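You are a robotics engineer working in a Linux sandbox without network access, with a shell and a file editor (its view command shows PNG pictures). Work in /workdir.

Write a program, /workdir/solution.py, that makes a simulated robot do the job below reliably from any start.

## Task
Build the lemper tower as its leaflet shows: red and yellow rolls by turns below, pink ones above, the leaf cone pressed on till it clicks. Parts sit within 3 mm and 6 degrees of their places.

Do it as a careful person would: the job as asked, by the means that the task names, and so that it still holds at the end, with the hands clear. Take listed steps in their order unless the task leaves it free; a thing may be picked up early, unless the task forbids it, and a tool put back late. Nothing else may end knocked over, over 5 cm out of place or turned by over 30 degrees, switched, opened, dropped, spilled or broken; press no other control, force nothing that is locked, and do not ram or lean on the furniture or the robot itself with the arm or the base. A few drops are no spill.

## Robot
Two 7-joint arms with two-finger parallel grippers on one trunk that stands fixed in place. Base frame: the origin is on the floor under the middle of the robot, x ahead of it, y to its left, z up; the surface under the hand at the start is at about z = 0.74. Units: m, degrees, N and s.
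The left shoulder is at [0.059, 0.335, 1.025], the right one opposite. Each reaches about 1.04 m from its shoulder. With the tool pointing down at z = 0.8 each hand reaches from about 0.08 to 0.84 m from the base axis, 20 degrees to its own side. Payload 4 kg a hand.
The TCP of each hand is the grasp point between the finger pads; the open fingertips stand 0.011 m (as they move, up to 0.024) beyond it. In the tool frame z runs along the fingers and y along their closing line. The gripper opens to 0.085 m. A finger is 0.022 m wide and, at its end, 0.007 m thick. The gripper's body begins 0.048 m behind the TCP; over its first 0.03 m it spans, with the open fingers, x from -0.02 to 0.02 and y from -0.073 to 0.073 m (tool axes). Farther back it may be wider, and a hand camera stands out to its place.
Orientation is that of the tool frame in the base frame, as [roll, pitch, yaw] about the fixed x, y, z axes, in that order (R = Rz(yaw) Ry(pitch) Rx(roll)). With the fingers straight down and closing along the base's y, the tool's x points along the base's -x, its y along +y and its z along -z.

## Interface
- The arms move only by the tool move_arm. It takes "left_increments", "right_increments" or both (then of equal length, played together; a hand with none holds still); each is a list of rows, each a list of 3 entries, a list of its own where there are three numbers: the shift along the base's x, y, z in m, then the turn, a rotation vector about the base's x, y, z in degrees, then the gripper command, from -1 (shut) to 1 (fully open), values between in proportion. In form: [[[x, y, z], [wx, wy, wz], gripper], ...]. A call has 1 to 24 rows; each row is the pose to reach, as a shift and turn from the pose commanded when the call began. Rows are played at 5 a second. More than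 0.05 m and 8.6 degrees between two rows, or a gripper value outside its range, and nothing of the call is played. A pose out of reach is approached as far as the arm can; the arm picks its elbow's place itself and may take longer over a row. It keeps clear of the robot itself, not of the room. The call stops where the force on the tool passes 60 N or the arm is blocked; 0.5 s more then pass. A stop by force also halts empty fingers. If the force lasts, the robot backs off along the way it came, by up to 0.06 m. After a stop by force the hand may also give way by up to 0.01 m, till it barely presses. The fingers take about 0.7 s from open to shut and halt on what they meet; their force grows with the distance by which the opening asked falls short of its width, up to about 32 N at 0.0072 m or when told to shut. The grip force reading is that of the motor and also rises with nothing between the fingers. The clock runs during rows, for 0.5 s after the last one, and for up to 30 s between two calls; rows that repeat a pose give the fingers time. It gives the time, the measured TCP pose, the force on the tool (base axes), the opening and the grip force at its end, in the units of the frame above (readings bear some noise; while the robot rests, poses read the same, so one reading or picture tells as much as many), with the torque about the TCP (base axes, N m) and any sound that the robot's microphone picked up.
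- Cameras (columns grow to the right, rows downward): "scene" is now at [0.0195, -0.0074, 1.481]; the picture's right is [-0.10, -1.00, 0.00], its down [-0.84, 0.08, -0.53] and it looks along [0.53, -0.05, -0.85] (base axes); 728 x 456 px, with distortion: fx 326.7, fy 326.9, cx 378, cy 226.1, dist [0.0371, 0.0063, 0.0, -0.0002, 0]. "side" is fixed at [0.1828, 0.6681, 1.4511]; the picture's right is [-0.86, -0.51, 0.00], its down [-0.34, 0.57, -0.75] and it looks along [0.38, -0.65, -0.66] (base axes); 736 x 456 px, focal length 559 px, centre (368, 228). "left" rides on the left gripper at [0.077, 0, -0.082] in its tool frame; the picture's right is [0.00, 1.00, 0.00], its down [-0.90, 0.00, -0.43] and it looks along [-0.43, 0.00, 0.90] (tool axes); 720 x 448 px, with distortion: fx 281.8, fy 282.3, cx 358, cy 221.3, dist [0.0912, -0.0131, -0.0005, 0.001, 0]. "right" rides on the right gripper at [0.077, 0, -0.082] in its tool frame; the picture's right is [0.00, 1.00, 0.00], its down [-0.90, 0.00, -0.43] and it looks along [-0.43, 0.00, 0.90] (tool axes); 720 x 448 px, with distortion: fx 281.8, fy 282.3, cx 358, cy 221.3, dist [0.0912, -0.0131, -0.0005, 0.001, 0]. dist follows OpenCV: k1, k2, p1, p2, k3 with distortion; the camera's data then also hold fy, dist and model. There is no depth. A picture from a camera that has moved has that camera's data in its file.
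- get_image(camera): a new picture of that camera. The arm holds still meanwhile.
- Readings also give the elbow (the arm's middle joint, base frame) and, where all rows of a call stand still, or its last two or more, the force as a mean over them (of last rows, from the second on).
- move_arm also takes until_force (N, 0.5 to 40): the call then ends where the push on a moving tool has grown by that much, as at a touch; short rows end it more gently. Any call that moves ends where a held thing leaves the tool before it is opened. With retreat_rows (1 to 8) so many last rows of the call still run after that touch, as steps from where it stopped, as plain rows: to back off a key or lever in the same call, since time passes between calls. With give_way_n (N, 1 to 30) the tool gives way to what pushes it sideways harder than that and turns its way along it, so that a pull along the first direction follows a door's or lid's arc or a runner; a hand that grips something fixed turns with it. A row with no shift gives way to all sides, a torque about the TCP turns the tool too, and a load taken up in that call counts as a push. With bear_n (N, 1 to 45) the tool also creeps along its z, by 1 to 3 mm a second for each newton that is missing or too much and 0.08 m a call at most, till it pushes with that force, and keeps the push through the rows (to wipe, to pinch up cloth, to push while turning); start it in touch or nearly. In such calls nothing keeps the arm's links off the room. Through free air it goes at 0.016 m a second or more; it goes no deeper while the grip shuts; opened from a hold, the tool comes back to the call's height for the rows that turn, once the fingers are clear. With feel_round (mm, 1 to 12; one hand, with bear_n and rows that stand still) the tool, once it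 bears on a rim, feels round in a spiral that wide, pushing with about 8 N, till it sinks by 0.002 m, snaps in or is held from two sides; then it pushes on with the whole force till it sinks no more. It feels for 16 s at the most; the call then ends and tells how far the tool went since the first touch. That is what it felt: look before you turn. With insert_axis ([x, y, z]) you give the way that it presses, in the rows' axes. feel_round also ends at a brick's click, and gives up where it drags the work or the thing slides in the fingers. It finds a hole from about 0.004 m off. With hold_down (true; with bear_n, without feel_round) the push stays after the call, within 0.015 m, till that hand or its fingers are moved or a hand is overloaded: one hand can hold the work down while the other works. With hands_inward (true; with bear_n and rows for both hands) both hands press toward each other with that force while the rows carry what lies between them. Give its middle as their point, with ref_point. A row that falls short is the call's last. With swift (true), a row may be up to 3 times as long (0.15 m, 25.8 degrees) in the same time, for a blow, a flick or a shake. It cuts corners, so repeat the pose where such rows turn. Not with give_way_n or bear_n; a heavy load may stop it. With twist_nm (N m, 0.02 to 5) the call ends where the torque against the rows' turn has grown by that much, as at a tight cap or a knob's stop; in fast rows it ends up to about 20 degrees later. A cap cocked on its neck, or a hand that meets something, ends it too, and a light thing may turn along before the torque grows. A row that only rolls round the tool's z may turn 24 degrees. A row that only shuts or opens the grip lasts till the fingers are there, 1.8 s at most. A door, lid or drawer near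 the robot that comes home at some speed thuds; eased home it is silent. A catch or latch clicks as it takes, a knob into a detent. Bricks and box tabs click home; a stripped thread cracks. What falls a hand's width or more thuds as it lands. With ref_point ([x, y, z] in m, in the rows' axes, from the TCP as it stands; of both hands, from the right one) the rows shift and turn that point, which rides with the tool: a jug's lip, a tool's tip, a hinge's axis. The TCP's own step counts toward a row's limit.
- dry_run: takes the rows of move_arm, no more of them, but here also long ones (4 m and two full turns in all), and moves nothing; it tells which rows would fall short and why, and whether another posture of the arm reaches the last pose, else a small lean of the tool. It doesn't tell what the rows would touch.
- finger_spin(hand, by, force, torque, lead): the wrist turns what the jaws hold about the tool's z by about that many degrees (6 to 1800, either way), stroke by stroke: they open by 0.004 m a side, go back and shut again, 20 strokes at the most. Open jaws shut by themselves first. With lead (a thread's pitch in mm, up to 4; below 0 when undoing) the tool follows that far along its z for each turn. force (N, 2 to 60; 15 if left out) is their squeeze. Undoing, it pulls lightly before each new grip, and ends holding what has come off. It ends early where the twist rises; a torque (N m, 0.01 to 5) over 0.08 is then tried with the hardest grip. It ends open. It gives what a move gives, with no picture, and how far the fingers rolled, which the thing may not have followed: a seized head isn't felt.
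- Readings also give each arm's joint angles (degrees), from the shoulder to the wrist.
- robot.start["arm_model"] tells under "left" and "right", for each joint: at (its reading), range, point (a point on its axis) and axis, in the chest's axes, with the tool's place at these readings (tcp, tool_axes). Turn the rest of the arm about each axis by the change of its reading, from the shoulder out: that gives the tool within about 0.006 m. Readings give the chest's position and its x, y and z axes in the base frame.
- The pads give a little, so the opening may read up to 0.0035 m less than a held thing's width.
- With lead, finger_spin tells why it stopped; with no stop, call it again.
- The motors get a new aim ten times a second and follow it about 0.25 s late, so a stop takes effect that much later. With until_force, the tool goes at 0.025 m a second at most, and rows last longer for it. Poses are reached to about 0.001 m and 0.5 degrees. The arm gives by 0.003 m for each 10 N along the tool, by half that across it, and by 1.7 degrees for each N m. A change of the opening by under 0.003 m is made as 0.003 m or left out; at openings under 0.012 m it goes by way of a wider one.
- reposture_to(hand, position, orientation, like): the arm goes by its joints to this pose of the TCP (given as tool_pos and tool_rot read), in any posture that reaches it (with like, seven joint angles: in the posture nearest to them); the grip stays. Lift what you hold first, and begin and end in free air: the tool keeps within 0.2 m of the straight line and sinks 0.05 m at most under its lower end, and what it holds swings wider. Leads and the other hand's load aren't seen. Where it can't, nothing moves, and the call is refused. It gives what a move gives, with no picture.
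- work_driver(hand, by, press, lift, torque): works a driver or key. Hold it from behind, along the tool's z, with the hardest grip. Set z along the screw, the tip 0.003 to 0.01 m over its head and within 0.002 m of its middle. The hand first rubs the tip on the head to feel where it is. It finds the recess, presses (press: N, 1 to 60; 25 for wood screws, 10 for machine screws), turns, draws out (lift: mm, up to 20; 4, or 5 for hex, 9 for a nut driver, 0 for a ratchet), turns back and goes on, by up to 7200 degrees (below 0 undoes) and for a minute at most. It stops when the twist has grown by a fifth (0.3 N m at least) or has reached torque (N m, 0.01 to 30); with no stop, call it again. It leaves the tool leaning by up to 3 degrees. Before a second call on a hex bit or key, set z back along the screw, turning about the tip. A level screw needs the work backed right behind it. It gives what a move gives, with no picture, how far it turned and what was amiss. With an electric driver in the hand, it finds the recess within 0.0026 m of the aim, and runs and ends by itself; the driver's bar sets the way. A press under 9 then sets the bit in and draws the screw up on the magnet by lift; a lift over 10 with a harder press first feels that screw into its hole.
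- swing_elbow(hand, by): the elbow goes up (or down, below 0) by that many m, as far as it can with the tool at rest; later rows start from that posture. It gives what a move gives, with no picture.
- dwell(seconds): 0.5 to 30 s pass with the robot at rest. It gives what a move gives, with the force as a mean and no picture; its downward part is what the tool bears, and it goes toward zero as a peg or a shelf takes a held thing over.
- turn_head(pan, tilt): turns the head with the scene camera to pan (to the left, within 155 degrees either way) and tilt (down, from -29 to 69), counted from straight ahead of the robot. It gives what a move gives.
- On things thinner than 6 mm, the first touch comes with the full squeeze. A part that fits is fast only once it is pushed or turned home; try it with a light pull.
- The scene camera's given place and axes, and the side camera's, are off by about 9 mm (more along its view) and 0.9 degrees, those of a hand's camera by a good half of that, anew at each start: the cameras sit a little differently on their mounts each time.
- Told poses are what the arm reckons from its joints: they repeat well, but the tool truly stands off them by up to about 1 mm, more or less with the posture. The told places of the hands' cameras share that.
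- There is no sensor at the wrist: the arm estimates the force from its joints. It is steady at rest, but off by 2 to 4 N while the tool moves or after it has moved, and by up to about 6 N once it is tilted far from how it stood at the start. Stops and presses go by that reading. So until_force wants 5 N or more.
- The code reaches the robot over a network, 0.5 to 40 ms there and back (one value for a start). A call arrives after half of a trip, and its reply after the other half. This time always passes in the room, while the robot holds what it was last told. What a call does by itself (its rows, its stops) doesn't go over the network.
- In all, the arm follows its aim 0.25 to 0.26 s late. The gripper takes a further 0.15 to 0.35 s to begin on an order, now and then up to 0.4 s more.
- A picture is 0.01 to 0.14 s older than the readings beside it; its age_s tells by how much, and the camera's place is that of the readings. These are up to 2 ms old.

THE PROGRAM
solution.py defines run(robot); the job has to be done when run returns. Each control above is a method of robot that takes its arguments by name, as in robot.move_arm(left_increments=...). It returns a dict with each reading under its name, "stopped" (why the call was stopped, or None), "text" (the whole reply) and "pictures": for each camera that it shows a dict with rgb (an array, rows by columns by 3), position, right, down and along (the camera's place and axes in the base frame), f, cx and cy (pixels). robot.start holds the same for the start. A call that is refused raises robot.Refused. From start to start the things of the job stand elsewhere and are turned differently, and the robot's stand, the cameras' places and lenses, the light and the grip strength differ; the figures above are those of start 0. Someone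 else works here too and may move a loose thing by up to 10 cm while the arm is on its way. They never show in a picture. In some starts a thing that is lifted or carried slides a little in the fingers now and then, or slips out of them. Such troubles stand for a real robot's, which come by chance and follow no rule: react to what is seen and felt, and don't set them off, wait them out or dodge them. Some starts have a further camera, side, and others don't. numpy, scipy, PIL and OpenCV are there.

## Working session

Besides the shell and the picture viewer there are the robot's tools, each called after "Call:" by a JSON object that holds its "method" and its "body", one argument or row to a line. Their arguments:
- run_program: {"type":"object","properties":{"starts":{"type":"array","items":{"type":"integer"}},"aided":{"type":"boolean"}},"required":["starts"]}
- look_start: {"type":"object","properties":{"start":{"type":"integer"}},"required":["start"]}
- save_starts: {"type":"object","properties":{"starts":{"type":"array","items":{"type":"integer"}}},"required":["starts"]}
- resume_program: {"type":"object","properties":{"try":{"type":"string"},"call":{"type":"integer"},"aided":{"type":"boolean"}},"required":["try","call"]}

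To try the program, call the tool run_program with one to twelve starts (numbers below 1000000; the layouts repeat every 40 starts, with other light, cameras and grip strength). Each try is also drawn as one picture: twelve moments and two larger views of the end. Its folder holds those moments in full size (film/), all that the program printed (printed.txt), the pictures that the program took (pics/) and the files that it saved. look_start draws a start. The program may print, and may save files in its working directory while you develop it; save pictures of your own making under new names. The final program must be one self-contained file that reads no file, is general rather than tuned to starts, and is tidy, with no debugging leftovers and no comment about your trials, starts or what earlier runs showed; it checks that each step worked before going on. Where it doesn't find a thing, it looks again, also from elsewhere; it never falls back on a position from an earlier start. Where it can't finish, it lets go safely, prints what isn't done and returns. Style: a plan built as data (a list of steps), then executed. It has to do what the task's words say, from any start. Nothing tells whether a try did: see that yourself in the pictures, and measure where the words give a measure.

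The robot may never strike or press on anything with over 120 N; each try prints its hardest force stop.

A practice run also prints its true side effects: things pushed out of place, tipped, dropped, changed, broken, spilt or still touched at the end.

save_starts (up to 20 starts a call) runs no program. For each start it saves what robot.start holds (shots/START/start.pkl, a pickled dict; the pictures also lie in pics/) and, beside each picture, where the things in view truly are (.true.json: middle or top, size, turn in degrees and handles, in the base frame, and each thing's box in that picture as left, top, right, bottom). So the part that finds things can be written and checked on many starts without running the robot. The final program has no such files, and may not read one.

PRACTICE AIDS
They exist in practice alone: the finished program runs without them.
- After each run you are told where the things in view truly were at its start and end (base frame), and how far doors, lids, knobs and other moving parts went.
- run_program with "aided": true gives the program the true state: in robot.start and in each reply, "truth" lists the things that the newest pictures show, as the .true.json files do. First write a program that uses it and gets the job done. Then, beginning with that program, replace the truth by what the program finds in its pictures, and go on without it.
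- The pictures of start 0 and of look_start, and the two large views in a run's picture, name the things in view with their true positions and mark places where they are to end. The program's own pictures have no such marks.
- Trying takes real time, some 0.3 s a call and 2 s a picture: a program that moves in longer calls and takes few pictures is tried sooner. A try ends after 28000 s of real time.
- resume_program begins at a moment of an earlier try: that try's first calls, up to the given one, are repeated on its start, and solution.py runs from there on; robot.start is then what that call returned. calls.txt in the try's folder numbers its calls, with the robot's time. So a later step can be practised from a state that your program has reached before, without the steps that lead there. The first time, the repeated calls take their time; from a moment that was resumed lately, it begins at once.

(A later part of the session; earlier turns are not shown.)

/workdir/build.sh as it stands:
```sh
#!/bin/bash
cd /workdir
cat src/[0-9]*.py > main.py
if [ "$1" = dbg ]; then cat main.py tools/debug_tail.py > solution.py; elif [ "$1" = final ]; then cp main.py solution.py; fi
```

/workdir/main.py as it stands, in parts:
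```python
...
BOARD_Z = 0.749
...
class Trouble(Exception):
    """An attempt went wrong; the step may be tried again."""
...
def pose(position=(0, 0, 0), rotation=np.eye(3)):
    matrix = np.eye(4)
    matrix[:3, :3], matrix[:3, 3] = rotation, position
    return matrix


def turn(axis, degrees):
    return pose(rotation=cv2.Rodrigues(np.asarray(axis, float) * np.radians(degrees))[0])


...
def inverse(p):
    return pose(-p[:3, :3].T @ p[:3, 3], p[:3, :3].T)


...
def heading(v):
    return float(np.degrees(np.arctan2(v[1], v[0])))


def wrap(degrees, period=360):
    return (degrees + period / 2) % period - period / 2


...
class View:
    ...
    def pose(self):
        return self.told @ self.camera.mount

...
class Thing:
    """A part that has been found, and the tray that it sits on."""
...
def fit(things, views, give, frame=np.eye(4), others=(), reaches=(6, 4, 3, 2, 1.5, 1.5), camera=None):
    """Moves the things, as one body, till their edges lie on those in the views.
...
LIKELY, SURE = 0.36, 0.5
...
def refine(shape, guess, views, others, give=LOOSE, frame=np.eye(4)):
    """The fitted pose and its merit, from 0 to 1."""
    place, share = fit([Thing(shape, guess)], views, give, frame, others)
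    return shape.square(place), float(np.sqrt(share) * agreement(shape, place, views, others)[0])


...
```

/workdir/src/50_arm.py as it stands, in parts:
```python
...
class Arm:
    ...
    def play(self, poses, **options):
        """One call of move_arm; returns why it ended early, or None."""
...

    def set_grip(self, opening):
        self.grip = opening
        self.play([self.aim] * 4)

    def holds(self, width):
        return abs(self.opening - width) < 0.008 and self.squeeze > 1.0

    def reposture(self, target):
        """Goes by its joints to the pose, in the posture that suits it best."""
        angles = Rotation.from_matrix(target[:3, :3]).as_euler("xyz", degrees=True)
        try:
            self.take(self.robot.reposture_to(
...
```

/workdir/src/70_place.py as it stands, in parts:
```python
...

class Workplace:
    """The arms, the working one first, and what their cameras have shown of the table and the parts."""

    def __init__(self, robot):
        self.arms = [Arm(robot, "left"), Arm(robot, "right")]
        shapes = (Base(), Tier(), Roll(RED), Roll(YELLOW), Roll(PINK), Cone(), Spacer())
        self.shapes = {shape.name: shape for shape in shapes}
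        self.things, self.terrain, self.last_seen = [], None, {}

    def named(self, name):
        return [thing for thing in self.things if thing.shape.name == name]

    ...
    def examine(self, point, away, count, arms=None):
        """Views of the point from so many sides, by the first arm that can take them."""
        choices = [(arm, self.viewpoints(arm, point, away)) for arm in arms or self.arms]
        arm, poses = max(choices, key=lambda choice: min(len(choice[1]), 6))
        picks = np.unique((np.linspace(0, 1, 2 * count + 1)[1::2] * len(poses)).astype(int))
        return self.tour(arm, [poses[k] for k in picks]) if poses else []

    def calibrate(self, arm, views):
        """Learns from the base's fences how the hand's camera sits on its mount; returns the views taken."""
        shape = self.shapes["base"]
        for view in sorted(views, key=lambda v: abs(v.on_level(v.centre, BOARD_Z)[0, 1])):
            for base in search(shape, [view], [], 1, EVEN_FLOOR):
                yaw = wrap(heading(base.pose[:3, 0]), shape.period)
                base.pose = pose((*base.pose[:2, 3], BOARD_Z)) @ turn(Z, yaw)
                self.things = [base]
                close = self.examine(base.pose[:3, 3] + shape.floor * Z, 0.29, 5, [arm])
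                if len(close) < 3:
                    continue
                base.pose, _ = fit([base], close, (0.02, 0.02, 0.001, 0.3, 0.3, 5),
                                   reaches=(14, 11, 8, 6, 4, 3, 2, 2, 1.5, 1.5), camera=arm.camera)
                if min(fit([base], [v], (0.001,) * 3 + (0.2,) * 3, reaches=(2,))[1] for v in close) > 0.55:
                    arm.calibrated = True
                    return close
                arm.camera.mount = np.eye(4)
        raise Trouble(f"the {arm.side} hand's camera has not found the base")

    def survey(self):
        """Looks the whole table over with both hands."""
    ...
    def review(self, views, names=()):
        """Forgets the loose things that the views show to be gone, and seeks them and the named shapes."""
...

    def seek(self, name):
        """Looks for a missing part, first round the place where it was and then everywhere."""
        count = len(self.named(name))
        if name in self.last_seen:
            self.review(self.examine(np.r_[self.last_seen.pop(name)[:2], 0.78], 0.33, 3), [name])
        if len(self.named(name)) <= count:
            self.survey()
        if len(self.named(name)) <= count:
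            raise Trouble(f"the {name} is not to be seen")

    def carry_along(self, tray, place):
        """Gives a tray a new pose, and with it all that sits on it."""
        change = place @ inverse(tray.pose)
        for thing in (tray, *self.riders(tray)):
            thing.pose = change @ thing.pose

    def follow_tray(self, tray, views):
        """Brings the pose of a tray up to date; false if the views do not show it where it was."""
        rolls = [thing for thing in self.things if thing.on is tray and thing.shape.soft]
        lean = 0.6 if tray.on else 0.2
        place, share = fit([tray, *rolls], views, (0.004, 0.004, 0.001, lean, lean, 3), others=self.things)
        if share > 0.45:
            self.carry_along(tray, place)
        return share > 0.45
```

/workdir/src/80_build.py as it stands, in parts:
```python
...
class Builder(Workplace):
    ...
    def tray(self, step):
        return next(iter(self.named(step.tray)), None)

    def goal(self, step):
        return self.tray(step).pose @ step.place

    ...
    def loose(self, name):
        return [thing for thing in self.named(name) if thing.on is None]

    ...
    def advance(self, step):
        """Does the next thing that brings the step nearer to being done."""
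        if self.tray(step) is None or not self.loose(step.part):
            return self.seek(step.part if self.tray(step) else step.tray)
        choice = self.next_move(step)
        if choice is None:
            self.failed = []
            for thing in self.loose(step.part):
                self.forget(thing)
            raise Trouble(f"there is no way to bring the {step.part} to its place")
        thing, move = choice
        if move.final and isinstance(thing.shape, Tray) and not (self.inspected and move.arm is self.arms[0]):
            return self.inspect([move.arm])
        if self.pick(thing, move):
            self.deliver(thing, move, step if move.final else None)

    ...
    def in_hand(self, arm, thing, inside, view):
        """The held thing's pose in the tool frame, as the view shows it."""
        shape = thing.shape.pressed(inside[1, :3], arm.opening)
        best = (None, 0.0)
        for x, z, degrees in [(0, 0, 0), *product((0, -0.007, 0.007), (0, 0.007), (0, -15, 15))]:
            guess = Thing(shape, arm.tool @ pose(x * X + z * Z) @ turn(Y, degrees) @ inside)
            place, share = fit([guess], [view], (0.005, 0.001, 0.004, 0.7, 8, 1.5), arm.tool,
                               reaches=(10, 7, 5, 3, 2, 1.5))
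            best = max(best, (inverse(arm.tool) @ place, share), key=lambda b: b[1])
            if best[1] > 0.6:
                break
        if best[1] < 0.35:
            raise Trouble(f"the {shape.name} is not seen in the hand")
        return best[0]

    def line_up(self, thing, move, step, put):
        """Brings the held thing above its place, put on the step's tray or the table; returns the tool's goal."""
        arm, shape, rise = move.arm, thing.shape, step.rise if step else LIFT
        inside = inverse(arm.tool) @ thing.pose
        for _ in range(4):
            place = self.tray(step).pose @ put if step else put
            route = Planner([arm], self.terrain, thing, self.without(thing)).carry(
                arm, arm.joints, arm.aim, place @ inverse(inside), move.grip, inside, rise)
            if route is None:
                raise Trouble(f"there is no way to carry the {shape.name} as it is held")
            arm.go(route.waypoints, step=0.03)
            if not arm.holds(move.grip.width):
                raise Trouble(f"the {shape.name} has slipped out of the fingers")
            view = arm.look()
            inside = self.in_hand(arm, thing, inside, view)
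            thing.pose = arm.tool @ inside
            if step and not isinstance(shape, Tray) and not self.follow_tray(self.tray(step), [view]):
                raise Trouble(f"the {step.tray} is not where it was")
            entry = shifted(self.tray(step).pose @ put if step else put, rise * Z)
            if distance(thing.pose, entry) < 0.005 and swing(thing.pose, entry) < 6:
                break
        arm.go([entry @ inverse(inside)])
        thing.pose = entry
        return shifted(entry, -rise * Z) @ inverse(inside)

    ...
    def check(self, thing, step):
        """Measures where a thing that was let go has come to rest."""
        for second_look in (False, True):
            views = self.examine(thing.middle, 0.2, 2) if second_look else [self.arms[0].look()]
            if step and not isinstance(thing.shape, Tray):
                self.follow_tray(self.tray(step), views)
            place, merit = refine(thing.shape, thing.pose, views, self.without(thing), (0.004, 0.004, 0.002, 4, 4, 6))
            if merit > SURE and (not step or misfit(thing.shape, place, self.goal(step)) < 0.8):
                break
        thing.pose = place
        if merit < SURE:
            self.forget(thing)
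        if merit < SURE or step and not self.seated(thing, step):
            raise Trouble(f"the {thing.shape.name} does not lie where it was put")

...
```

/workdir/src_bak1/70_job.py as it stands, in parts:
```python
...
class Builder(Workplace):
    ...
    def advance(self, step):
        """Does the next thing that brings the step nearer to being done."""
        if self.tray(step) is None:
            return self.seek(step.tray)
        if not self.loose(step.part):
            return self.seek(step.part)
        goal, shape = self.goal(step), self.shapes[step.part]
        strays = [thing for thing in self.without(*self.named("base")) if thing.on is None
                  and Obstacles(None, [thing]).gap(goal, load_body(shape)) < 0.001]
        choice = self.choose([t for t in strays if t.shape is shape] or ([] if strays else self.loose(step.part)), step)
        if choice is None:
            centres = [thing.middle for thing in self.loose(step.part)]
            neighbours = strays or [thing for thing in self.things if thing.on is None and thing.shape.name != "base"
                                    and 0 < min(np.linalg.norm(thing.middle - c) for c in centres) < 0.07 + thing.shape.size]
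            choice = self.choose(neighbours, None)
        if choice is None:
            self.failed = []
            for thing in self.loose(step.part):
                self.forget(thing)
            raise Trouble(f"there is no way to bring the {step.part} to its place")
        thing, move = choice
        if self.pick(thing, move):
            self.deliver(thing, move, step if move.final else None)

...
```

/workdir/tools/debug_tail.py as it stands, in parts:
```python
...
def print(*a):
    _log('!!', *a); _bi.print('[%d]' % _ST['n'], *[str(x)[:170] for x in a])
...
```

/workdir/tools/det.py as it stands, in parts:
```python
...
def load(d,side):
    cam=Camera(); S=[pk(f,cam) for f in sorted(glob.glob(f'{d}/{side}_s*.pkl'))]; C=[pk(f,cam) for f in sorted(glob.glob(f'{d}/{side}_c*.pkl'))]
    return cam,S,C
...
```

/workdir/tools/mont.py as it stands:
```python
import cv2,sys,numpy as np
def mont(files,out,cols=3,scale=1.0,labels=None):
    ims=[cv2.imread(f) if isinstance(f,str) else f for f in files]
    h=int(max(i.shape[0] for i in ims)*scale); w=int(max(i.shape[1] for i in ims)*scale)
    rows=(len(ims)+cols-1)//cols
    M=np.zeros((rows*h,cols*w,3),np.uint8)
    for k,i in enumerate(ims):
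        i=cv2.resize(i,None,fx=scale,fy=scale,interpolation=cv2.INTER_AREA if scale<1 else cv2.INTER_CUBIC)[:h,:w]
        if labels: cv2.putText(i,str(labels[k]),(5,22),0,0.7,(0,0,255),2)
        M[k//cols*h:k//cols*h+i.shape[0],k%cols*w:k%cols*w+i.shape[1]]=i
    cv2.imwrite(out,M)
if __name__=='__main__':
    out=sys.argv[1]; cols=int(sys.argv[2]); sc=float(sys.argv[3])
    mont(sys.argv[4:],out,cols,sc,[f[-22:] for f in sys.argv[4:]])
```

View /workdir/runs/008_start2/film.png

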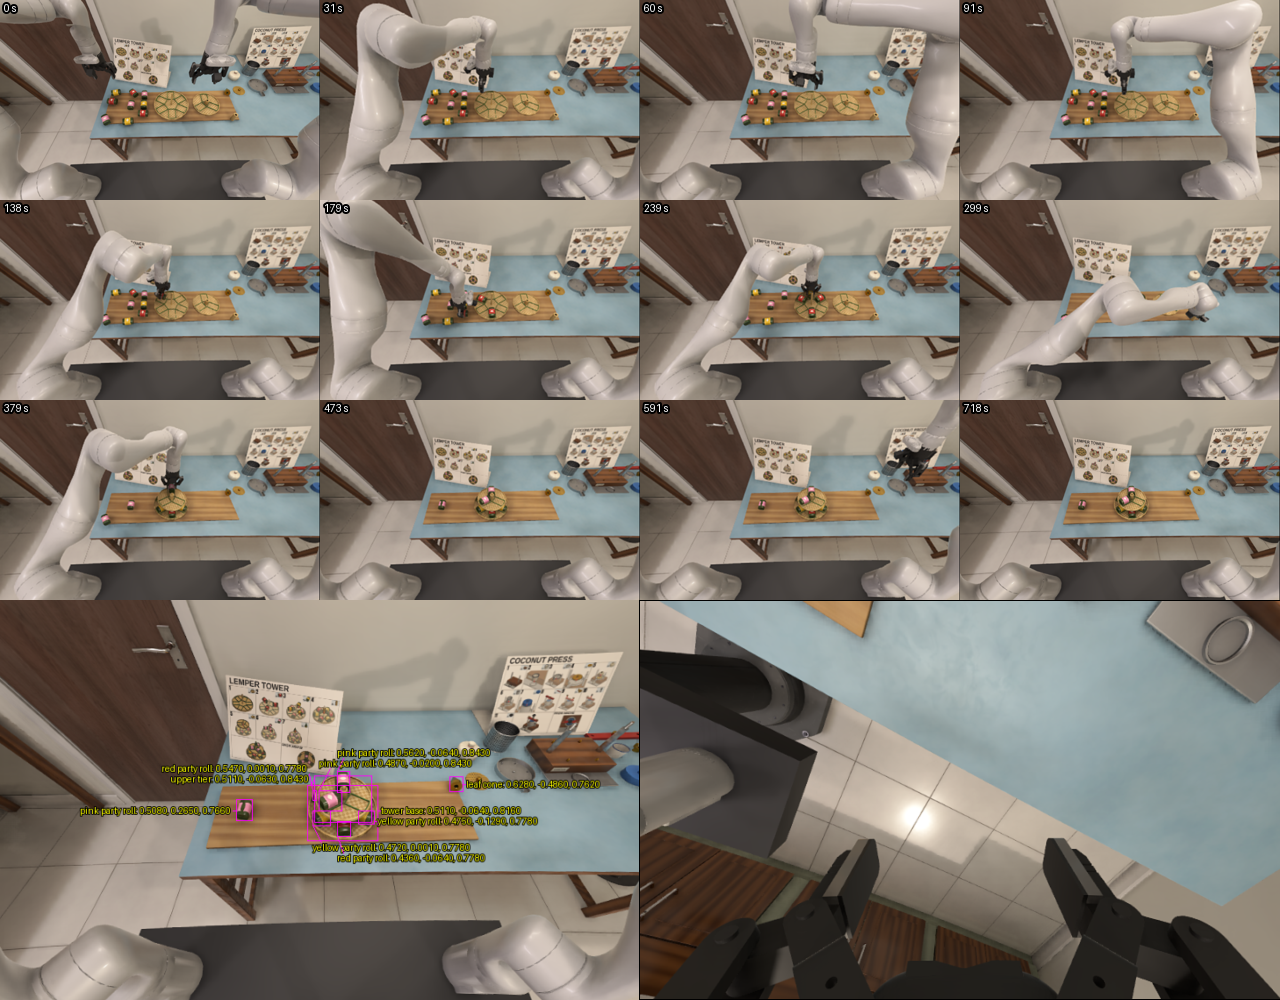

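```bash
cd /workdir; python3 - <<'EOF'
import pickle,numpy as np
st,rec=pickle.load(open('runs/008_start2/rec.pkl','rb'))
for k in (173,174,185,186,187,188):
    n,kw,r=rec[k-1]; print(k,n,len(kw.get('left_increments',[])),np.round(kw['left_increments'][-1][2],3),r['t'],r['left_tool_pos'],r['left_opening'],r['left_grip_force'],r['stopped'])
print(rec[185][2]['text']); print([np.round(x[0],3).tolist() for x in rec[186][1]['left_increments']])
print(rec[186][2].keys())
EOF
sed -n '/187 p54/,$p' runs/008_start2/log.txt | grep -v "fit pink" | cut -c1-200 | sed -n 8,30p; grep -n "184\|185\|186\|187\|188\|189\|19[0-9]\|20[0-9]\|21[0-9]\|22[0-9]" runs/008_start2/calls.txt | sed -n 1,1p; ls runs/008_start2/pics | grep png | sed -n 56,64p
```

```text
173 move_arm 7 0.224 373.4 [0.5901, 0.1232, 0.7796] 0.0515 0.0 None
174 move_arm 4 -0.235 375.2 [0.5902, 0.1232, 0.7801] 0.0341 2.7 None
185 move_arm 7 0.224 394.0 [0.5052, 0.2067, 0.7797] 0.0515 0.0 None
186 move_arm 4 -0.235 396.7 [0.5052, 0.2067, 0.78] 0.0359 7.5 stopped in row 4 (left hand): the held thing left the tool; the commanded pose is now the measured one
187 move_arm 19 -0.235 398.9 [0.5037, 0.1842, 0.9329] 0.0328 0.0 stopped in row 8 (left hand): the held thing left the tool; the commanded pose is now the measured one
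188 move_arm 4 0.224 400.6 [0.5036, 0.1839, 0.9329] 0.052 0.0 None
t: 396.7
left_tool_pos: [0.5052, 0.2067, 0.78]
left_tool_rot: [-179.4, -0.8, -2.6]
left_force: [-0.9, 1.0, 0.5]
left_mean force: [-1.06, 1.09, 0.71]
left_torque: [-0.21, 0.05, 0.05]
left_opening: 0.0359
left_grip_force: 7.5
left_joint angles: [15.4, 40.7, -0.6, 103.3, 2.0, 35.4, -14.8]
left_elbow: [0.3261, 0.263, 1.344]
right_tool_pos: [0.3602, -0.6802, 1.1002]
right_tool_rot: [-179.9, -0.2, 30.1]
right_force: [1.7, 0.7, -0.8]
right_mean force: [1.67, 0.66, -0.73]
right_torque: [-0.21, 0.23, -0.05]
right_opening: 0.0853
right_grip_force: 0.1
right_joint angles: [-59.5, 21.4, -15.4, 70.7, 5.4, 88.6, 75.1]
right_elbow: [0.1321, -0.4638, 1.4169]
left joints allow a turn about the tool's z of: [240.0, -220.0]
chest position: [0.0001, 0.0001, 1.0248]
chest axes: [[1.0, 0.0, 0.0], [0.0, 1.0, 0.0], [0.0, 0.0, 1.0]]
head pan, tilt: [-1.6, 54.2]
stopped in row 4 (left hand): the held thing left the tool; the commanded pose is now the measured one
[[0.0, 0.0, 0.009], [0.0, 0.0, 0.025], [0.0, 0.0, 0.051], [0.0, 0.0, 0.076], [0.0, 0.0, 0.102], [0.0, 0.0, 0.127], [0.0, 0.0, 0.152], [-0.002, -0.028, 0.152], [-0.004, -0.057, 0.152], [-0.006, -0.085, 0.152], [-0.009, -0.113, 0.152], [-0.011, -0.142, 0.152], [-0.013, -0.17, 0.152], [-0.015, -0.198, 0.152], [-0.017, -0.227, 0.152], [-0.017, -0.227, 0.13], [-0.017, -0.227, 0.114], [-0.017, -0.227, 0.107], [-0.017, -0.227, 0.107]]
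dict_keys(['stopped', 'text', 't', 'left_tool_pos', 'left_tool_rot', 'left_force', 'left_torque', 'left_opening', 'left_grip_force', 'left_joint angles', 'left_elbow', 'right_tool_pos', 'right_tool_rot', 'right_force', 'right_torque', 'right_opening', 'right_grip_force', 'right_joint angles', 'right_elbow', "left joints allow a turn about the tool's z of", 'chest position', 'chest axes', 'head pan, tilt', 'heard', 'stopped in row 8 (left hand)', 'pictures'])
[194 p55] set_grip op 0.0333 squeeze 3.4
[197 p56]   fit upper tier 2 v1 d[-0.9  1.  -0.8] r[0.1 0.1 0.1] share 0.71 
[199 p56]  move {'until_force': 5} [0.4878, -0.0208, 0.8583] F [-0.9, 1.0, 0.9] op 0.0333 3.5  
[200 p56] set_grip op 0.0520 squeeze 0.0
[202 p57]   fit upper tier 2 v1 d[ 0.   0.3 -0.7] r[-0.   0.   0.1] share 0.77 
[202 p57] refine (0.4874 -0.0192 0.8417 t1.1 h29.2) 0.79
[202 p57] check OK pink roll d[ 0.5 -0.3  1. ] misfit 0.33
[202 p57] choose none
[202 p57] choose none
[202 p57] forget upper tier(0.5110 -0.0611 0.8153 t0.5 h-0.2)
[202 p57] !! Trouble: there is no way to bring the upper tier to its place.
[211 p60] search upper tier 3 views -> []
[234 p70] search upper tier 10 views -> []
[234 p70] identify pink roll (0.5093 0.2658 0.7638 t177.2 h-93.0) 0.60
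[234 p70] identify pink roll (0.5131 -0.0169 0.7837 t172.8 h-163.3) 0.21
[234 p70] identify pink roll (0.5185 -0.0252 0.7814 t179.0 h-13.8) 0.16
[234 p70] identify pink roll (0.4550 -0.0950 0.7807 t0.0 h0.0) 0.00
[234 p70] identify pink roll (0.5150 0.0100 0.7807 t0.0 h0.0) 0.00
[234 p70] identify pink roll (0.6050 -0.0900 0.7807 t0.0 h0.0) 0.00
[234 p70] identify pink roll (0.5068 0.2506 0.7632 t91.3 h-100.9) 0.17
[234 p70] identify pink roll (0.4500 0.0700 0.7665 t0.0 h0.0) 0.00
[234 p70] identify pink roll (0.5150 0.0300 0.7807 t0.0 h0.0) 0.00
[234 p70] identify pink roll (0.6250 -0.0900 0.7807 t0.0 h0.0) 0.00
80:80 186.2 s move_arm
209_left.png
214_left.png
216_left.png
225_left.png
231_left.png
237_left.png
240_left.png
243_left.png
247_left.png
```

```bash
cd /workdir; sed -n 183,189p runs/008_start2/calls.txt; cat > solution.py <<'EOF'
import numpy as np, cv2
def run(robot):
    def show(tag,r): print(tag, r['t'], r['left_tool_pos'], r['left_opening'], r['left_grip_force'], r['stopped'], r.get('heard'))
    def pic(n):
        p=robot.get_image(camera='left')['pictures']['left']['rgb']; cv2.imwrite(f'g{n}.png',p[...,::-1])
    show('start',robot.start); pic(0)
    g=-0.235
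    show('hold',robot.move_arm(left_increments=[[[0,0,0],[0,0,0],g]]*3)); pic(1)
    show('hold',robot.move_arm(left_increments=[[[0,0,0],[0,0,0],g]]*3))
    show('lift',robot.move_arm(left_increments=[[[0,0,z],[0,0,0],g] for z in (.005,.012,.02,.02)])); pic(2)
    show('lift',robot.move_arm(left_increments=[[[0,0,z],[0,0,0],g] for z in (.009,.025,.05,.076,.1,.127,.127)])); pic(3)
EOF
```

```text
183 390.3 s get_image
184 391.7 s move_arm
185 394.0 s move_arm
186 396.7 s move_arm
187 398.9 s move_arm
188 400.6 s move_arm
189 402.3 s move_arm
```

Call:
{"method": "resume_program", "body": {
  "try": "runs/008_start2",
  "call": 186
}}

```text
start 2: the program ran to its end; ended at 403 s after 8 calls; force stops 0; side effects: lt roll7 is still touched; picture: runs/009_start2/film.png
truly, at the start (base frame, m): tower base middle [0.511, -0.064, 0.816], turned -89.0 degrees; bamboo spacer middle [0.4, -0.448, 0.778], turned -129.0 degrees; upper tier middle [0.516, -0.304, 0.773], turned -89.0 degrees; red party roll middle [0.44, 0.121, 0.766], turned -3.0 degrees; yellow party roll middle [0.385, 0.208, 0.766], turned -173.0 degrees; red party roll middle [0.537, 0.336, 0.766], turned -4.0 degrees; yellow party roll middle [0.615, 0.328, 0.766], turned 14.0 degrees; red party roll middle [0.608, 0.201, 0.766], turned -48.0 degrees; yellow party roll middle [0.507, 0.121, 0.766], turned -87.0 degrees; pink party roll middle [0.399, 0.344, 0.766], turned 121.0 degrees; pink party roll middle [0.505, 0.206, 0.766], turned -93.0 degrees; pink party roll middle [0.59, 0.123, 0.766], turned -87.0 degrees; leaf cone middle [0.63, -0.483, 0.762], turned -21.0 degrees; tower leaflet middle [0.817, 0.147, 0.873], turned -103.0 degrees; tower parts board middle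 [0.511, -0.064, 0.744], turned -89.0 degrees
truly, at the end (base frame, m): tower base middle [0.511, -0.064, 0.816], turned -89.0 degrees; bamboo spacer middle [0.512, -0.063, 0.79], turned -162.0 degrees; upper tier middle [0.512, -0.063, 0.843], turned 150.0 degrees; red party roll middle [0.55, -0.127, 0.778], turned 31.0 degrees; yellow party roll middle [0.475, -0.129, 0.778], turned 151.0 degrees; red party roll middle [0.547, 0.001, 0.778], turned 151.0 degrees; yellow party roll middle [0.472, 0.001, 0.778], turned -148.0 degrees; red party roll middle [0.436, -0.064, 0.778], turned 92.0 degrees; yellow party roll middle [0.586, -0.062, 0.778], turned -89.0 degrees; pink party roll middle [0.399, 0.344, 0.766], turned 121.0 degrees; pink party roll middle [0.505, 0.207, 0.913], turned -93.0 degrees; pink party roll middle [0.562, -0.064, 0.843], turned -90.0 degrees; leaf cone middle [0.628, -0.486, 0.762], turned -58.0 degrees; tower leaflet middle [0.817, 0.147, 0.873], turned -103.0 degrees; tower parts board middle [0.511, -0.064, 0.744], turned -89.0 degrees
start 396.7 [0.5056, 0.2066, 0.7799] 0.0359 7.6 stopped in row 4 (left hand): the held thing left the tool; the commanded pose is now the measured one None
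hold 398.7 [0.5055, 0.2065, 0.7794] 0.0356 6.1 stopped in row 3 (left hand): the held thing left the tool; the commanded pose is now the measured one None
hold 399.9 [0.5055, 0.2065, 0.7797] 0.0333 2.8 None None
lift 401.2 [0.5055, 0.2066, 0.7998] 0.0333 2.4 None None
lift 403.2 [0.5054, 0.2067, 0.927] 0.0333 2.4 None None
```

```bash
cd /workdir; ./build.sh dbg; python3 - <<'EOF'
import sys; sys.path[:0]=['tools']
from mont import *
ims=[cv2.imread(f'runs/009_start2/g{k}.png')[190:400,240:480] for k in range(4)]
mont(ims,'view/a.png',4,1.7)
EOF
```

```text
(no output)
```

View /workdir/view/a.png

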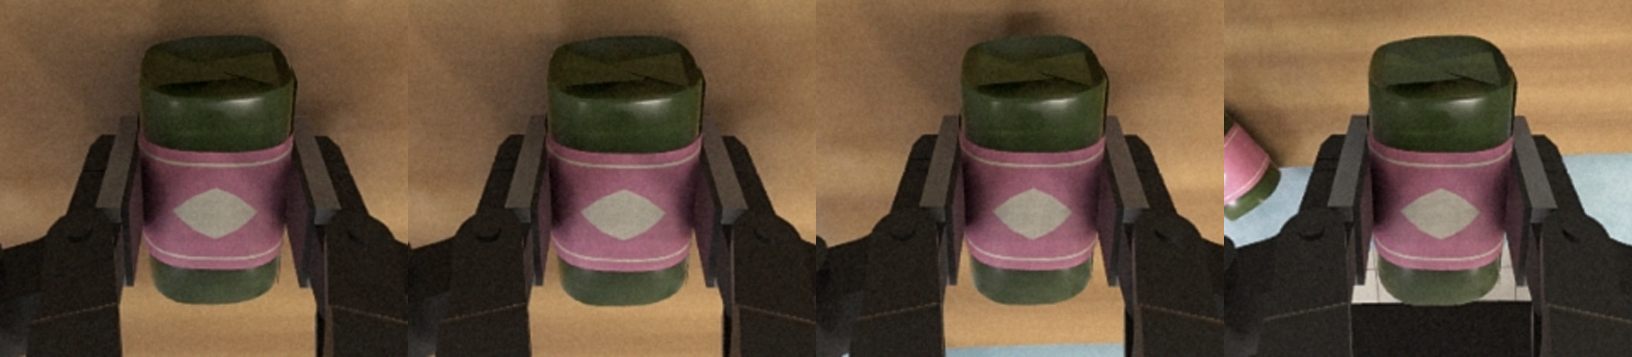

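```bash
cd /workdir; grep "tower base" view/summ.txt | awk '{print $5,$11,$12,$13,$14}' | sort | uniq -c | sort -rn | head -5; cat > tools/ed.py <<'EOF'
def sub(f,a,b,n=1):
    f='/workdir/src/'+f if not f.startswith(('/','tools')) else f
    s=open(f).read(); assert a in s,(f,a); assert n==0 or s.count(a)==1,('many',f,a); open(f,'w').write(s.replace(a,b))
def between(f,a,b,new):
    f='/workdir/src/'+f if not f.startswith(('/','tools')) else f
    s=open(f).read(); i=s.index(a); j=s.index(b,i+1) if b else len(s); open(f,'w').write(s[:i]+new+s[j:])
EOF
python3 - <<'EOF'
import sys; sys.path[:0]=['tools']
from ed import *
between('50_arm.py','    def set_grip','    def holds','''    def set_grip(self, opening):
        """Moves the fingers, and waits till they have come to rest."""
        self.grip = opening
        for _ in range(8):
            gap, squeeze = self.opening, self.squeeze
            stopped = self.play([self.aim] * 3)
            steady = abs(self.opening - gap) < 0.0003 and abs(self.squeeze - squeeze) < 0.6
            if not stopped and (steady or abs(self.opening - opening) < 0.002):
                break

''')
between('70_place.py','    def seek','    def carry_along','''    def seek(self, name, guesses=()):
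        """Looks for a missing part: at the guessed poses, round the place where it was, and then everywhere."""
        shape, count = self.shapes[name], len(self.named(name))
        if name in self.last_seen:
            views = self.examine(np.r_[self.last_seen.pop(name)[:2], 0.79], 0.32, 3)
            self.review(views, [name])
            if guesses and len(self.named(name)) <= count:
                place, merit = max((refine(shape, guess, views, self.things) for guess in guesses), key=lambda f: f[1])
                self.things += [Thing(shape, place)] * (merit > SURE)
        if len(self.named(name)) <= count:
            self.survey()
        if len(self.named(name)) <= count:
            raise Trouble(f"the {name} is not to be seen")

''')
between('70_place.py','    def follow_tray',None,'''    def follow_tray(self, tray, views):
        """Brings the tower's pose up to date from one of its trays; false if that is not seen where it was."""
        base = tray.on or tray
        self.carry_along(base, level(base.pose))
        rolls = [thing for thing in self.things if thing.on is tray and thing.shape.soft]
        place, share = fit([tray, *rolls], views, (0.004, 0.004, 0.001, 0.3, 0.3, 3), others=self.things)
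        if share > 0.45:
            self.carry_along(tray, tray.pose @ turn(Z, heading((inverse(tray.pose) @ place)[:3, 0])))
            self.carry_along(base, place @ inverse(tray.pose) @ base.pose)
        return share > 0.45


''')
sub('70_place.py','''class Workplace:''','''def level(place):
    """The pose set flat on the board."""
    return pose((*place[:2, 3], BOARD_Z)) @ turn(Z, heading(place[:3, 0]))


class Workplace:''')
sub('70_place.py','''                yaw = wrap(heading(base.pose[:3, 0]), shape.period)
                base.pose = pose((*base.pose[:2, 3], BOARD_Z)) @ turn(Z, yaw)
''','''                base.pose = level(min((base.pose @ twin for twin in shape.twins), key=lambda p: -p[0, 0]))
''')
sub('80_build.py','''        if self.tray(step) is None or not self.loose(step.part):
            return self.seek(step.part if self.tray(step) else step.tray)
''','''        if self.tray(step) is None:
            return self.seek(step.tray)
        if not self.loose(step.part):
            yaws = [0] if self.shapes[step.part].round else range(0, 120, 8)
            return self.seek(step.part, [self.goal(step) @ turn(Z, yaw) for yaw in yaws])
''')
sub('80_build.py','''            if merit > SURE and (not step or misfit''','''            if step and not thing.shape.soft and abs(place[2, 3] - thing.pose[2, 3]) < 0.004:
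                place[2, 3] = thing.pose[2, 3]
            if merit > SURE and (not step or misfit''')
sub('80_build.py',"        thing.pose = arm.tool @ inside\n        self.release","        thing.pose = arm.tool @ inside\n        self.release")
sub('80_build.py',"if best[1] > 0.6:","if best[1] > 0.52:")
EOF
./build.sh dbg; python3 -c "import main"
```

```text
     40 0.816] tilt 0 [0.749, 0.883]
```

```bash
cd /workdir; python3 - <<'EOF'
import sys; sys.path[:0]=['tools']
from ed import *
sub('80_build.py','''            if step and not thing.shape.soft and abs(place[2, 3] - thing.pose[2, 3]) < 0.004:
                place[2, 3] = thing.pose[2, 3]
''','''            if step and step.part != "cone" and abs(place[2, 3] - self.goal(step)[2, 3]) < 0.004:
                place[2, 3] = self.goal(step)[2, 3]
''')
sub('tools/debug_tail.py',"def run(robot):\n    t0","def run(robot):\n    t0")
EOF
./build.sh dbg; cat >> solution.py <<'EOF'
_plan0 = make_plan
def make_plan(): p = _plan0(); return [p[6], p[7], p[11]]
EOF
```

```text
(no output)
```

Call:
{"method": "run_program", "body": {
  "starts": [0,1]
}}

```text
start 0: the program ran to its end; ended at 562 s after 259 calls; force stops 0; side effects: none; picture: runs/010_start0/film.png
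truly, at the start (base frame, m): tower base middle [0.472, -0.09, 0.816], turned -92.0 degrees; bamboo spacer middle [0.39, -0.504, 0.778], turned 103.0 degrees; upper tier middle [0.517, -0.326, 0.773], turned 83.0 degrees; red party roll middle [0.395, 0.097, 0.766], turned -89.0 degrees; yellow party roll middle [0.316, 0.194, 0.759], turned -25.0 degrees; red party roll middle [0.502, 0.262, 0.766], turned 44.0 degrees; yellow party roll middle [0.579, 0.323, 0.766], turned 170.0 degrees; red party roll middle [0.563, 0.177, 0.766], turned -96.0 degrees; yellow party roll middle [0.478, 0.095, 0.766], turned -90.0 degrees; pink party roll middle [0.369, 0.274, 0.766], turned 29.0 degrees; pink party roll middle [0.48, 0.179, 0.766], turned -96.0 degrees; pink party roll middle [0.56, 0.092, 0.766], turned -90.0 degrees; leaf cone middle [0.559, -0.486, 0.762], turned -28.0 degrees; tower parts board middle [0.472, -0.09, 0.744], turned -92.0 degrees; tower leaflet middle [0.761, 0.063, 0.873], turned -97.0 degrees
truly, at the end (base frame, m): tower base middle [0.463, -0.075, 0.816], turned -93.0 degrees; bamboo spacer middle [0.464, -0.075, 0.79], turned -48.0 degrees; upper tier middle [0.463, -0.074, 0.843], turned 33.0 degrees; red party roll middle [0.395, 0.097, 0.766], turned -89.0 degrees; yellow party roll middle [0.316, 0.194, 0.759], turned -25.0 degrees; red party roll middle [0.502, 0.262, 0.766], turned 44.0 degrees; yellow party roll middle [0.579, 0.323, 0.766], turned 170.0 degrees; red party roll middle [0.563, 0.177, 0.766], turned -96.0 degrees; yellow party roll middle [0.478, 0.095, 0.766], turned -90.0 degrees; pink party roll middle [0.369, 0.274, 0.766], turned 29.0 degrees; pink party roll middle [0.48, 0.18, 0.766], turned -96.0 degrees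; pink party roll middle [0.561, 0.092, 0.766], turned -90.0 degrees; leaf cone middle [0.463, -0.075, 0.905], turned 99.0 degrees; sieve disc middle [0.595, -0.635, 0.75], turned -90.0 degrees
[67] Trouble: the spacer does not lie where it was put.
[134] Trouble: the cone does not lie where it was put.
[165] Trouble: the cone is not to be seen.
[188] Trouble: the cone is not to be seen.
[211] Trouble: the cone is not to be seen.
[234] Trouble: the cone is not to be seen.
[257] Trouble: the cone is not to be seen.
[259] Not done: cone on the upper tier.
pics 94 real 529s

start 1: the program ran to its end; ended at 241 s after 97 calls; force stops 0; side effects: none; picture: runs/010_start1/film.png
truly, at the start (base frame, m): tower base middle [0.453, 0.111, 0.816], turned -91.0 degrees; bamboo spacer middle [0.601, -0.313, 0.752], turned 87.0 degrees; upper tier middle [0.448, -0.129, 0.773], turned -91.0 degrees; red party roll middle [0.347, 0.28, 0.766], turned -61.0 degrees; yellow party roll middle [0.338, 0.373, 0.766], turned 123.0 degrees; red party roll middle [0.459, 0.466, 0.766], turned -89.0 degrees; yellow party roll middle [0.545, 0.499, 0.766], turned -84.0 degrees; red party roll middle [0.554, 0.375, 0.766], turned -128.0 degrees; yellow party roll middle [0.456, 0.296, 0.766], turned -89.0 degrees; pink party roll middle [0.356, 0.518, 0.766], turned -46.0 degrees; pink party roll middle [0.436, 0.377, 0.766], turned 54.0 degrees; pink party roll middle [0.549, 0.286, 0.766], turned 17.0 degrees; leaf cone middle [0.474, -0.268, 0.762], turned 165.0 degrees; tower parts board middle [0.453, 0.111, 0.744], turned -91.0 degrees
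truly, at the end (base frame, m): tower base middle [0.453, 0.112, 0.816], turned -91.0 degrees; bamboo spacer middle [0.452, 0.112, 0.79], turned 65.0 degrees; upper tier middle [0.452, 0.111, 0.843], turned -91.0 degrees; red party roll middle [0.347, 0.28, 0.766], turned -61.0 degrees; yellow party roll middle [0.338, 0.373, 0.766], turned 123.0 degrees; red party roll middle [0.459, 0.466, 0.766], turned -89.0 degrees; yellow party roll middle [0.545, 0.499, 0.766], turned -84.0 degrees; red party roll middle [0.554, 0.375, 0.766], turned -128.0 degrees; yellow party roll middle [0.456, 0.296, 0.766], turned -89.0 degrees; pink party roll middle [0.356, 0.518, 0.766], turned -46.0 degrees; pink party roll middle [0.436, 0.377, 0.766], turned 54.0 degrees; pink party roll middle [0.549, 0.286, 0.766], turned 17.0 degrees; leaf cone middle [0.475, -0.265, 0.762], turned 129.0 degrees
[38] A view is left out: the right hand has no way to [0.53 0.09 0.93].
[97] Trouble: the left hand has no way to [ 0.45 -0.26  0.82].
[97] Trouble: the left hand has no way to [ 0.48 -0.27  0.84].
[97] Trouble: the left hand has no way to [ 0.48 -0.27  0.84].
[97] Trouble: the left hand has no way to [ 0.48 -0.27  0.84].
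[97] Trouble: the left hand has no way to [ 0.48 -0.27  0.84].
[97] Trouble: there is no way to bring the cone to its place.
[97] Not done: cone on the upper tier.
pics 31 real 235s
```

```bash
cd /workdir; sed -n '/search spacer/,$p' runs/010_start0/log.txt | cut -c1-330 | sed -n '1,/does not lie where it was put/p' | head -60; echo; sed -n '/check OK upper/,/cone is not to be/p' runs/010_start0/log.txt | grep -v identify | cut -c1-400 | head -50
```

```text
[45 p20] search spacer 20 views -> ['(0.3893 -0.5049 0.7740 t2.0 h-4.7)']
[45 p20] choose == spacer right cost 2.6 w25 (0.386 -0.510 0.800 lean 28 cam -125)->(0.472 -0.084 0.817 lean 30 cam 88) 
[49 p21]   fit spacer 1 v1 d[-1.3 -0.3 -0.2] r[-0.8 -0.2  1.6] share 0.52 
[49 p21] refine (0.3881 -0.5052 0.7738 t2.2 h-3.1) 0.57
[51 p21]  move {'until_force': 5} [0.3851, -0.5101, 0.7998] F [0.1, -1.7, -0.7] op 0.0391 0.0  
[54 p21] set_grip op 0.0256 squeeze 31.6
[57 p22]   fit spacer 1 v1 d[ 0.3 -0.6 -1.8] r[-0.2 -0.1 -0.1] share 0.39 
[57 p22]   fit spacer 1 v1 d[ 0.3 -0.6 -1.8] r[-0.2 -0.1 -0.1] share 0.39 
[57 p22]   fit spacer 1 v1 d[ 0.6  2.9 -0.8] r[ 6.  -0.4 -0.1] share 0.44 
[57 p22]   fit spacer 1 v1 d[0.3 0.3 1.7] r[ 2.  -0.1 -0. ] share 0.38 
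[57 p22]   fit spacer 1 v1 d[ 0.5 -1.2  3.3] r[-0.6 -0.1 -0.1] share 0.40 
[57 p22]   fit spacer 1 v1 d[ 0.1  1.1 -0.7] r[ 3.6 -0.1  0. ] share 0.28 
[57 p22]   fit spacer 1 v1 d[ 0.   0.3 -0. ] r[0.4 0.  0. ] share 0.23 
[57 p22]   fit spacer 1 v1 d[ 0.8  0.8 -1.4] r[-1.  -0.2 -0.2] share 0.71 
[57 p22]   fit base 1 v1 d[ 1.2 -1.9  1. ] r[-0.  -0.1 -0. ] share 0.95 
[59 p22]  move {'until_force': 8} [0.4726, -0.0815, 0.812] F [-2.5, -1.1, 0.9] op 0.0256 31.9  
[60 p22] set_grip op 0.0395 squeeze 0.1
[62 p23]   fit base 1 v1 d[-0.5  1.2  0. ] r[ 0.1 -0.2  0. ] share 0.92 
[62 p23]   fit spacer 1 v1 d[0.1 1.  0.1] r[-0.5 -0.1 -0.2] share 0.83 
[62 p23] refine (0.4727 -0.0921 0.7887 t0.6 h-92.5) 0.47
[67 p25]   fit base 1 v2 d[-0.8  0.9 -0.1] r[ 0.  -0.1 -0. ] share 0.83 
[67 p25]   fit spacer 1 v2 d[-0.   1.   0.1] r[-1.   0.4 -0.1] share 0.39 
[67 p25] refine (0.4725 -0.0921 0.7887 t1.2 h-92.4) 0.48
[67 p25] forget spacer(0.4725 -0.0921 0.7907 t1.2 h-92.4)
[67 p25] !! Trouble: the spacer does not lie where it was put.

[95 p33] check OK upper tier d[ 0.2 -0.1  0. ] misfit 0.10
[95 p33] choose == cone right cost 13.7 w40 (0.551 -0.465 0.780 lean 3 cam 111)->(0.445 -0.392 0.782 lean 3 cam 90) STAGE tilt 108
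[98 p34]   fit cone 1 v1 d[ 1.2  0.1 -0.8] r[-0.5 -0.3 -0.2] share 0.63 
[98 p34] refine (0.5474 -0.4529 0.7711 t107.8 h110.5) 0.65
[100 p34]  move {'until_force': 5} [0.5518, -0.4645, 0.7792] F [-0.6, -1.6, -1.0] op 0.0547 0.1  
[102 p34] set_grip op 0.0401 squeeze 31.4
[104 p35]   fit cone 1 v1 d[ 1.4 -0.5  1.5] r[ 3.7  0.  -0. ] share 0.58 
[106 p35]  move {'until_force': 5} [0.4433, -0.3908, 0.7796] F [-1.4, -0.8, 0.4] op 0.0401 30.8 stopped in row 7 (right hand): the force on the tool changed by as muc 
[107 p35] set_grip op 0.0547 squeeze 0.0
[109 p36]   fit cone 1 v1 d[ 0.1 -1.  -0.1] r[-0.3  0.1 -0.9] share 0.58 
[109 p36] refine (0.4443 -0.3799 0.7719 t107.7 h89.1) 0.64
[109 p36] choose == cone right cost 6.6 w40 (0.444 -0.403 0.773 lean 63 cam 89)->(0.469 -0.083 0.890 lean 45 cam 118) 
[111 p37]   fit cone 1 v1 d[-0.5  2.8 -0.4] r[-0.2  0.1  1. ] share 0.67 
[111 p37] refine (0.4437 -0.3771 0.7715 t107.5 h90.1) 0.67
[113 p37]  move {'until_force': 5} [0.4441, -0.4004, 0.7731] F [-0.2, -2.3, -1.7] op 0.0547 0.0  
[115 p37] set_grip op 0.0401 squeeze 32.0
[118 p38]   fit cone 1 v1 d[ 2.6 -4.   0.9] r[-3.6 -2.3 -0.2] share 0.72 
[118 p38]   fit upper tier 1 v1 d[ 2.5 -0.8 -1.1] r[ 0.  -0.2 -0.1] share 0.89 
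[120 p38]  move {'until_force': 8} [0.4684, -0.0809, 0.9038] F [0.6, -1.2, -2.4] op 0.0401 31.8 stopped in row 4 (right hand): the force on the tool changed by as muc 
[121 p38]  move {'until_force': 8} [0.4689, -0.0808, 0.9038] F [0.7, -1.2, -2.1] op 0.0401 32.1 stopped in row 3 (right hand): the force on the tool changed by as muc 
[122 p38]  move {'bear_n': 8, 'insert_axis': [0, 0, -1], 'feel_round': 4} [0.4696, -0.0857, 0.8871] F [-0.5, 0.0, -2.1] op 0.0401 32.1 stopped in row 12 (right hand): it sank and bears again, or is held fr the right tool went since the first touch: [0.0005, -0.0048, -0.0166] heard: snap
[123 p38]  move {'until_force': 8} [0.4697, -0.0858, 0.8871] F [-1.4, -0.9, 3.4] op 0.0401 31.6  
[124 p38]  move {'bear_n': 20, 'insert_axis': [0, 0, -1]} [0.4697, -0.0856, 0.8869] F [-4.6, -2.7, 18.7] op 0.0401 31.7  
[125 p38]  move {'bear_n': 32, 'insert_axis': [0, 0, -1]} [0.4697, -0.0853, 0.8554] F [-5.0, -2.5, 29.7] op 0.038 31.4  
[126 p38]  move {'bear_n': 45, 'insert_axis': [0, 0, -1]} [0.47, -0.0851, 0.855] F [-6.6, -3.9, 44.5] op 0.038 31.8  
[127 p38] set_grip op 0.0547 squeeze 0.0
[129 p39]   fit upper tier 1 v1 d[ 0.2  0.6 -0.1] r[-0.  -0.   0.9] share 0.27 
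[129 p39]   fit cone 1 v1 d[0.2 0.1 0.3] r[ 0.4 -0.9  0.1] share 0.09 
[129 p39] refine (0.4756 -0.0958 0.8345 t2.3 h-62.5) 0.05
[134 p41]   fit upper tier 1 v2 d[-2.4 -0.2 -0. ] r[0.  0.  1.6] share 0.34 
[134 p41]   fit cone 1 v2 d[0.6 0.4 0. ] r[-0.1  0.2 -0. ] share 0.15 
[134 p41] refine (0.4760 -0.0955 0.8342 t2.1 h-62.5) 0.10
[134 p41] forget cone(0.4760 -0.0955 0.8342 t2.1 h-62.5)
[134 p41] !! Trouble: the cone does not lie where it was put.
[142 p44] search cone 3 views -> []
[142 p44]   fit cone 1 v3 d[-1.3  0.2  0.1] r[-4.2  2.3  0.2] share 0.17 
[142 p44] refine (0.4739 -0.0911 0.8679 t4.7 h118.5) 0.16
[165 p54] search cone 10 views -> []
[165 p54] !! Trouble: the cone is not to be seen.
```

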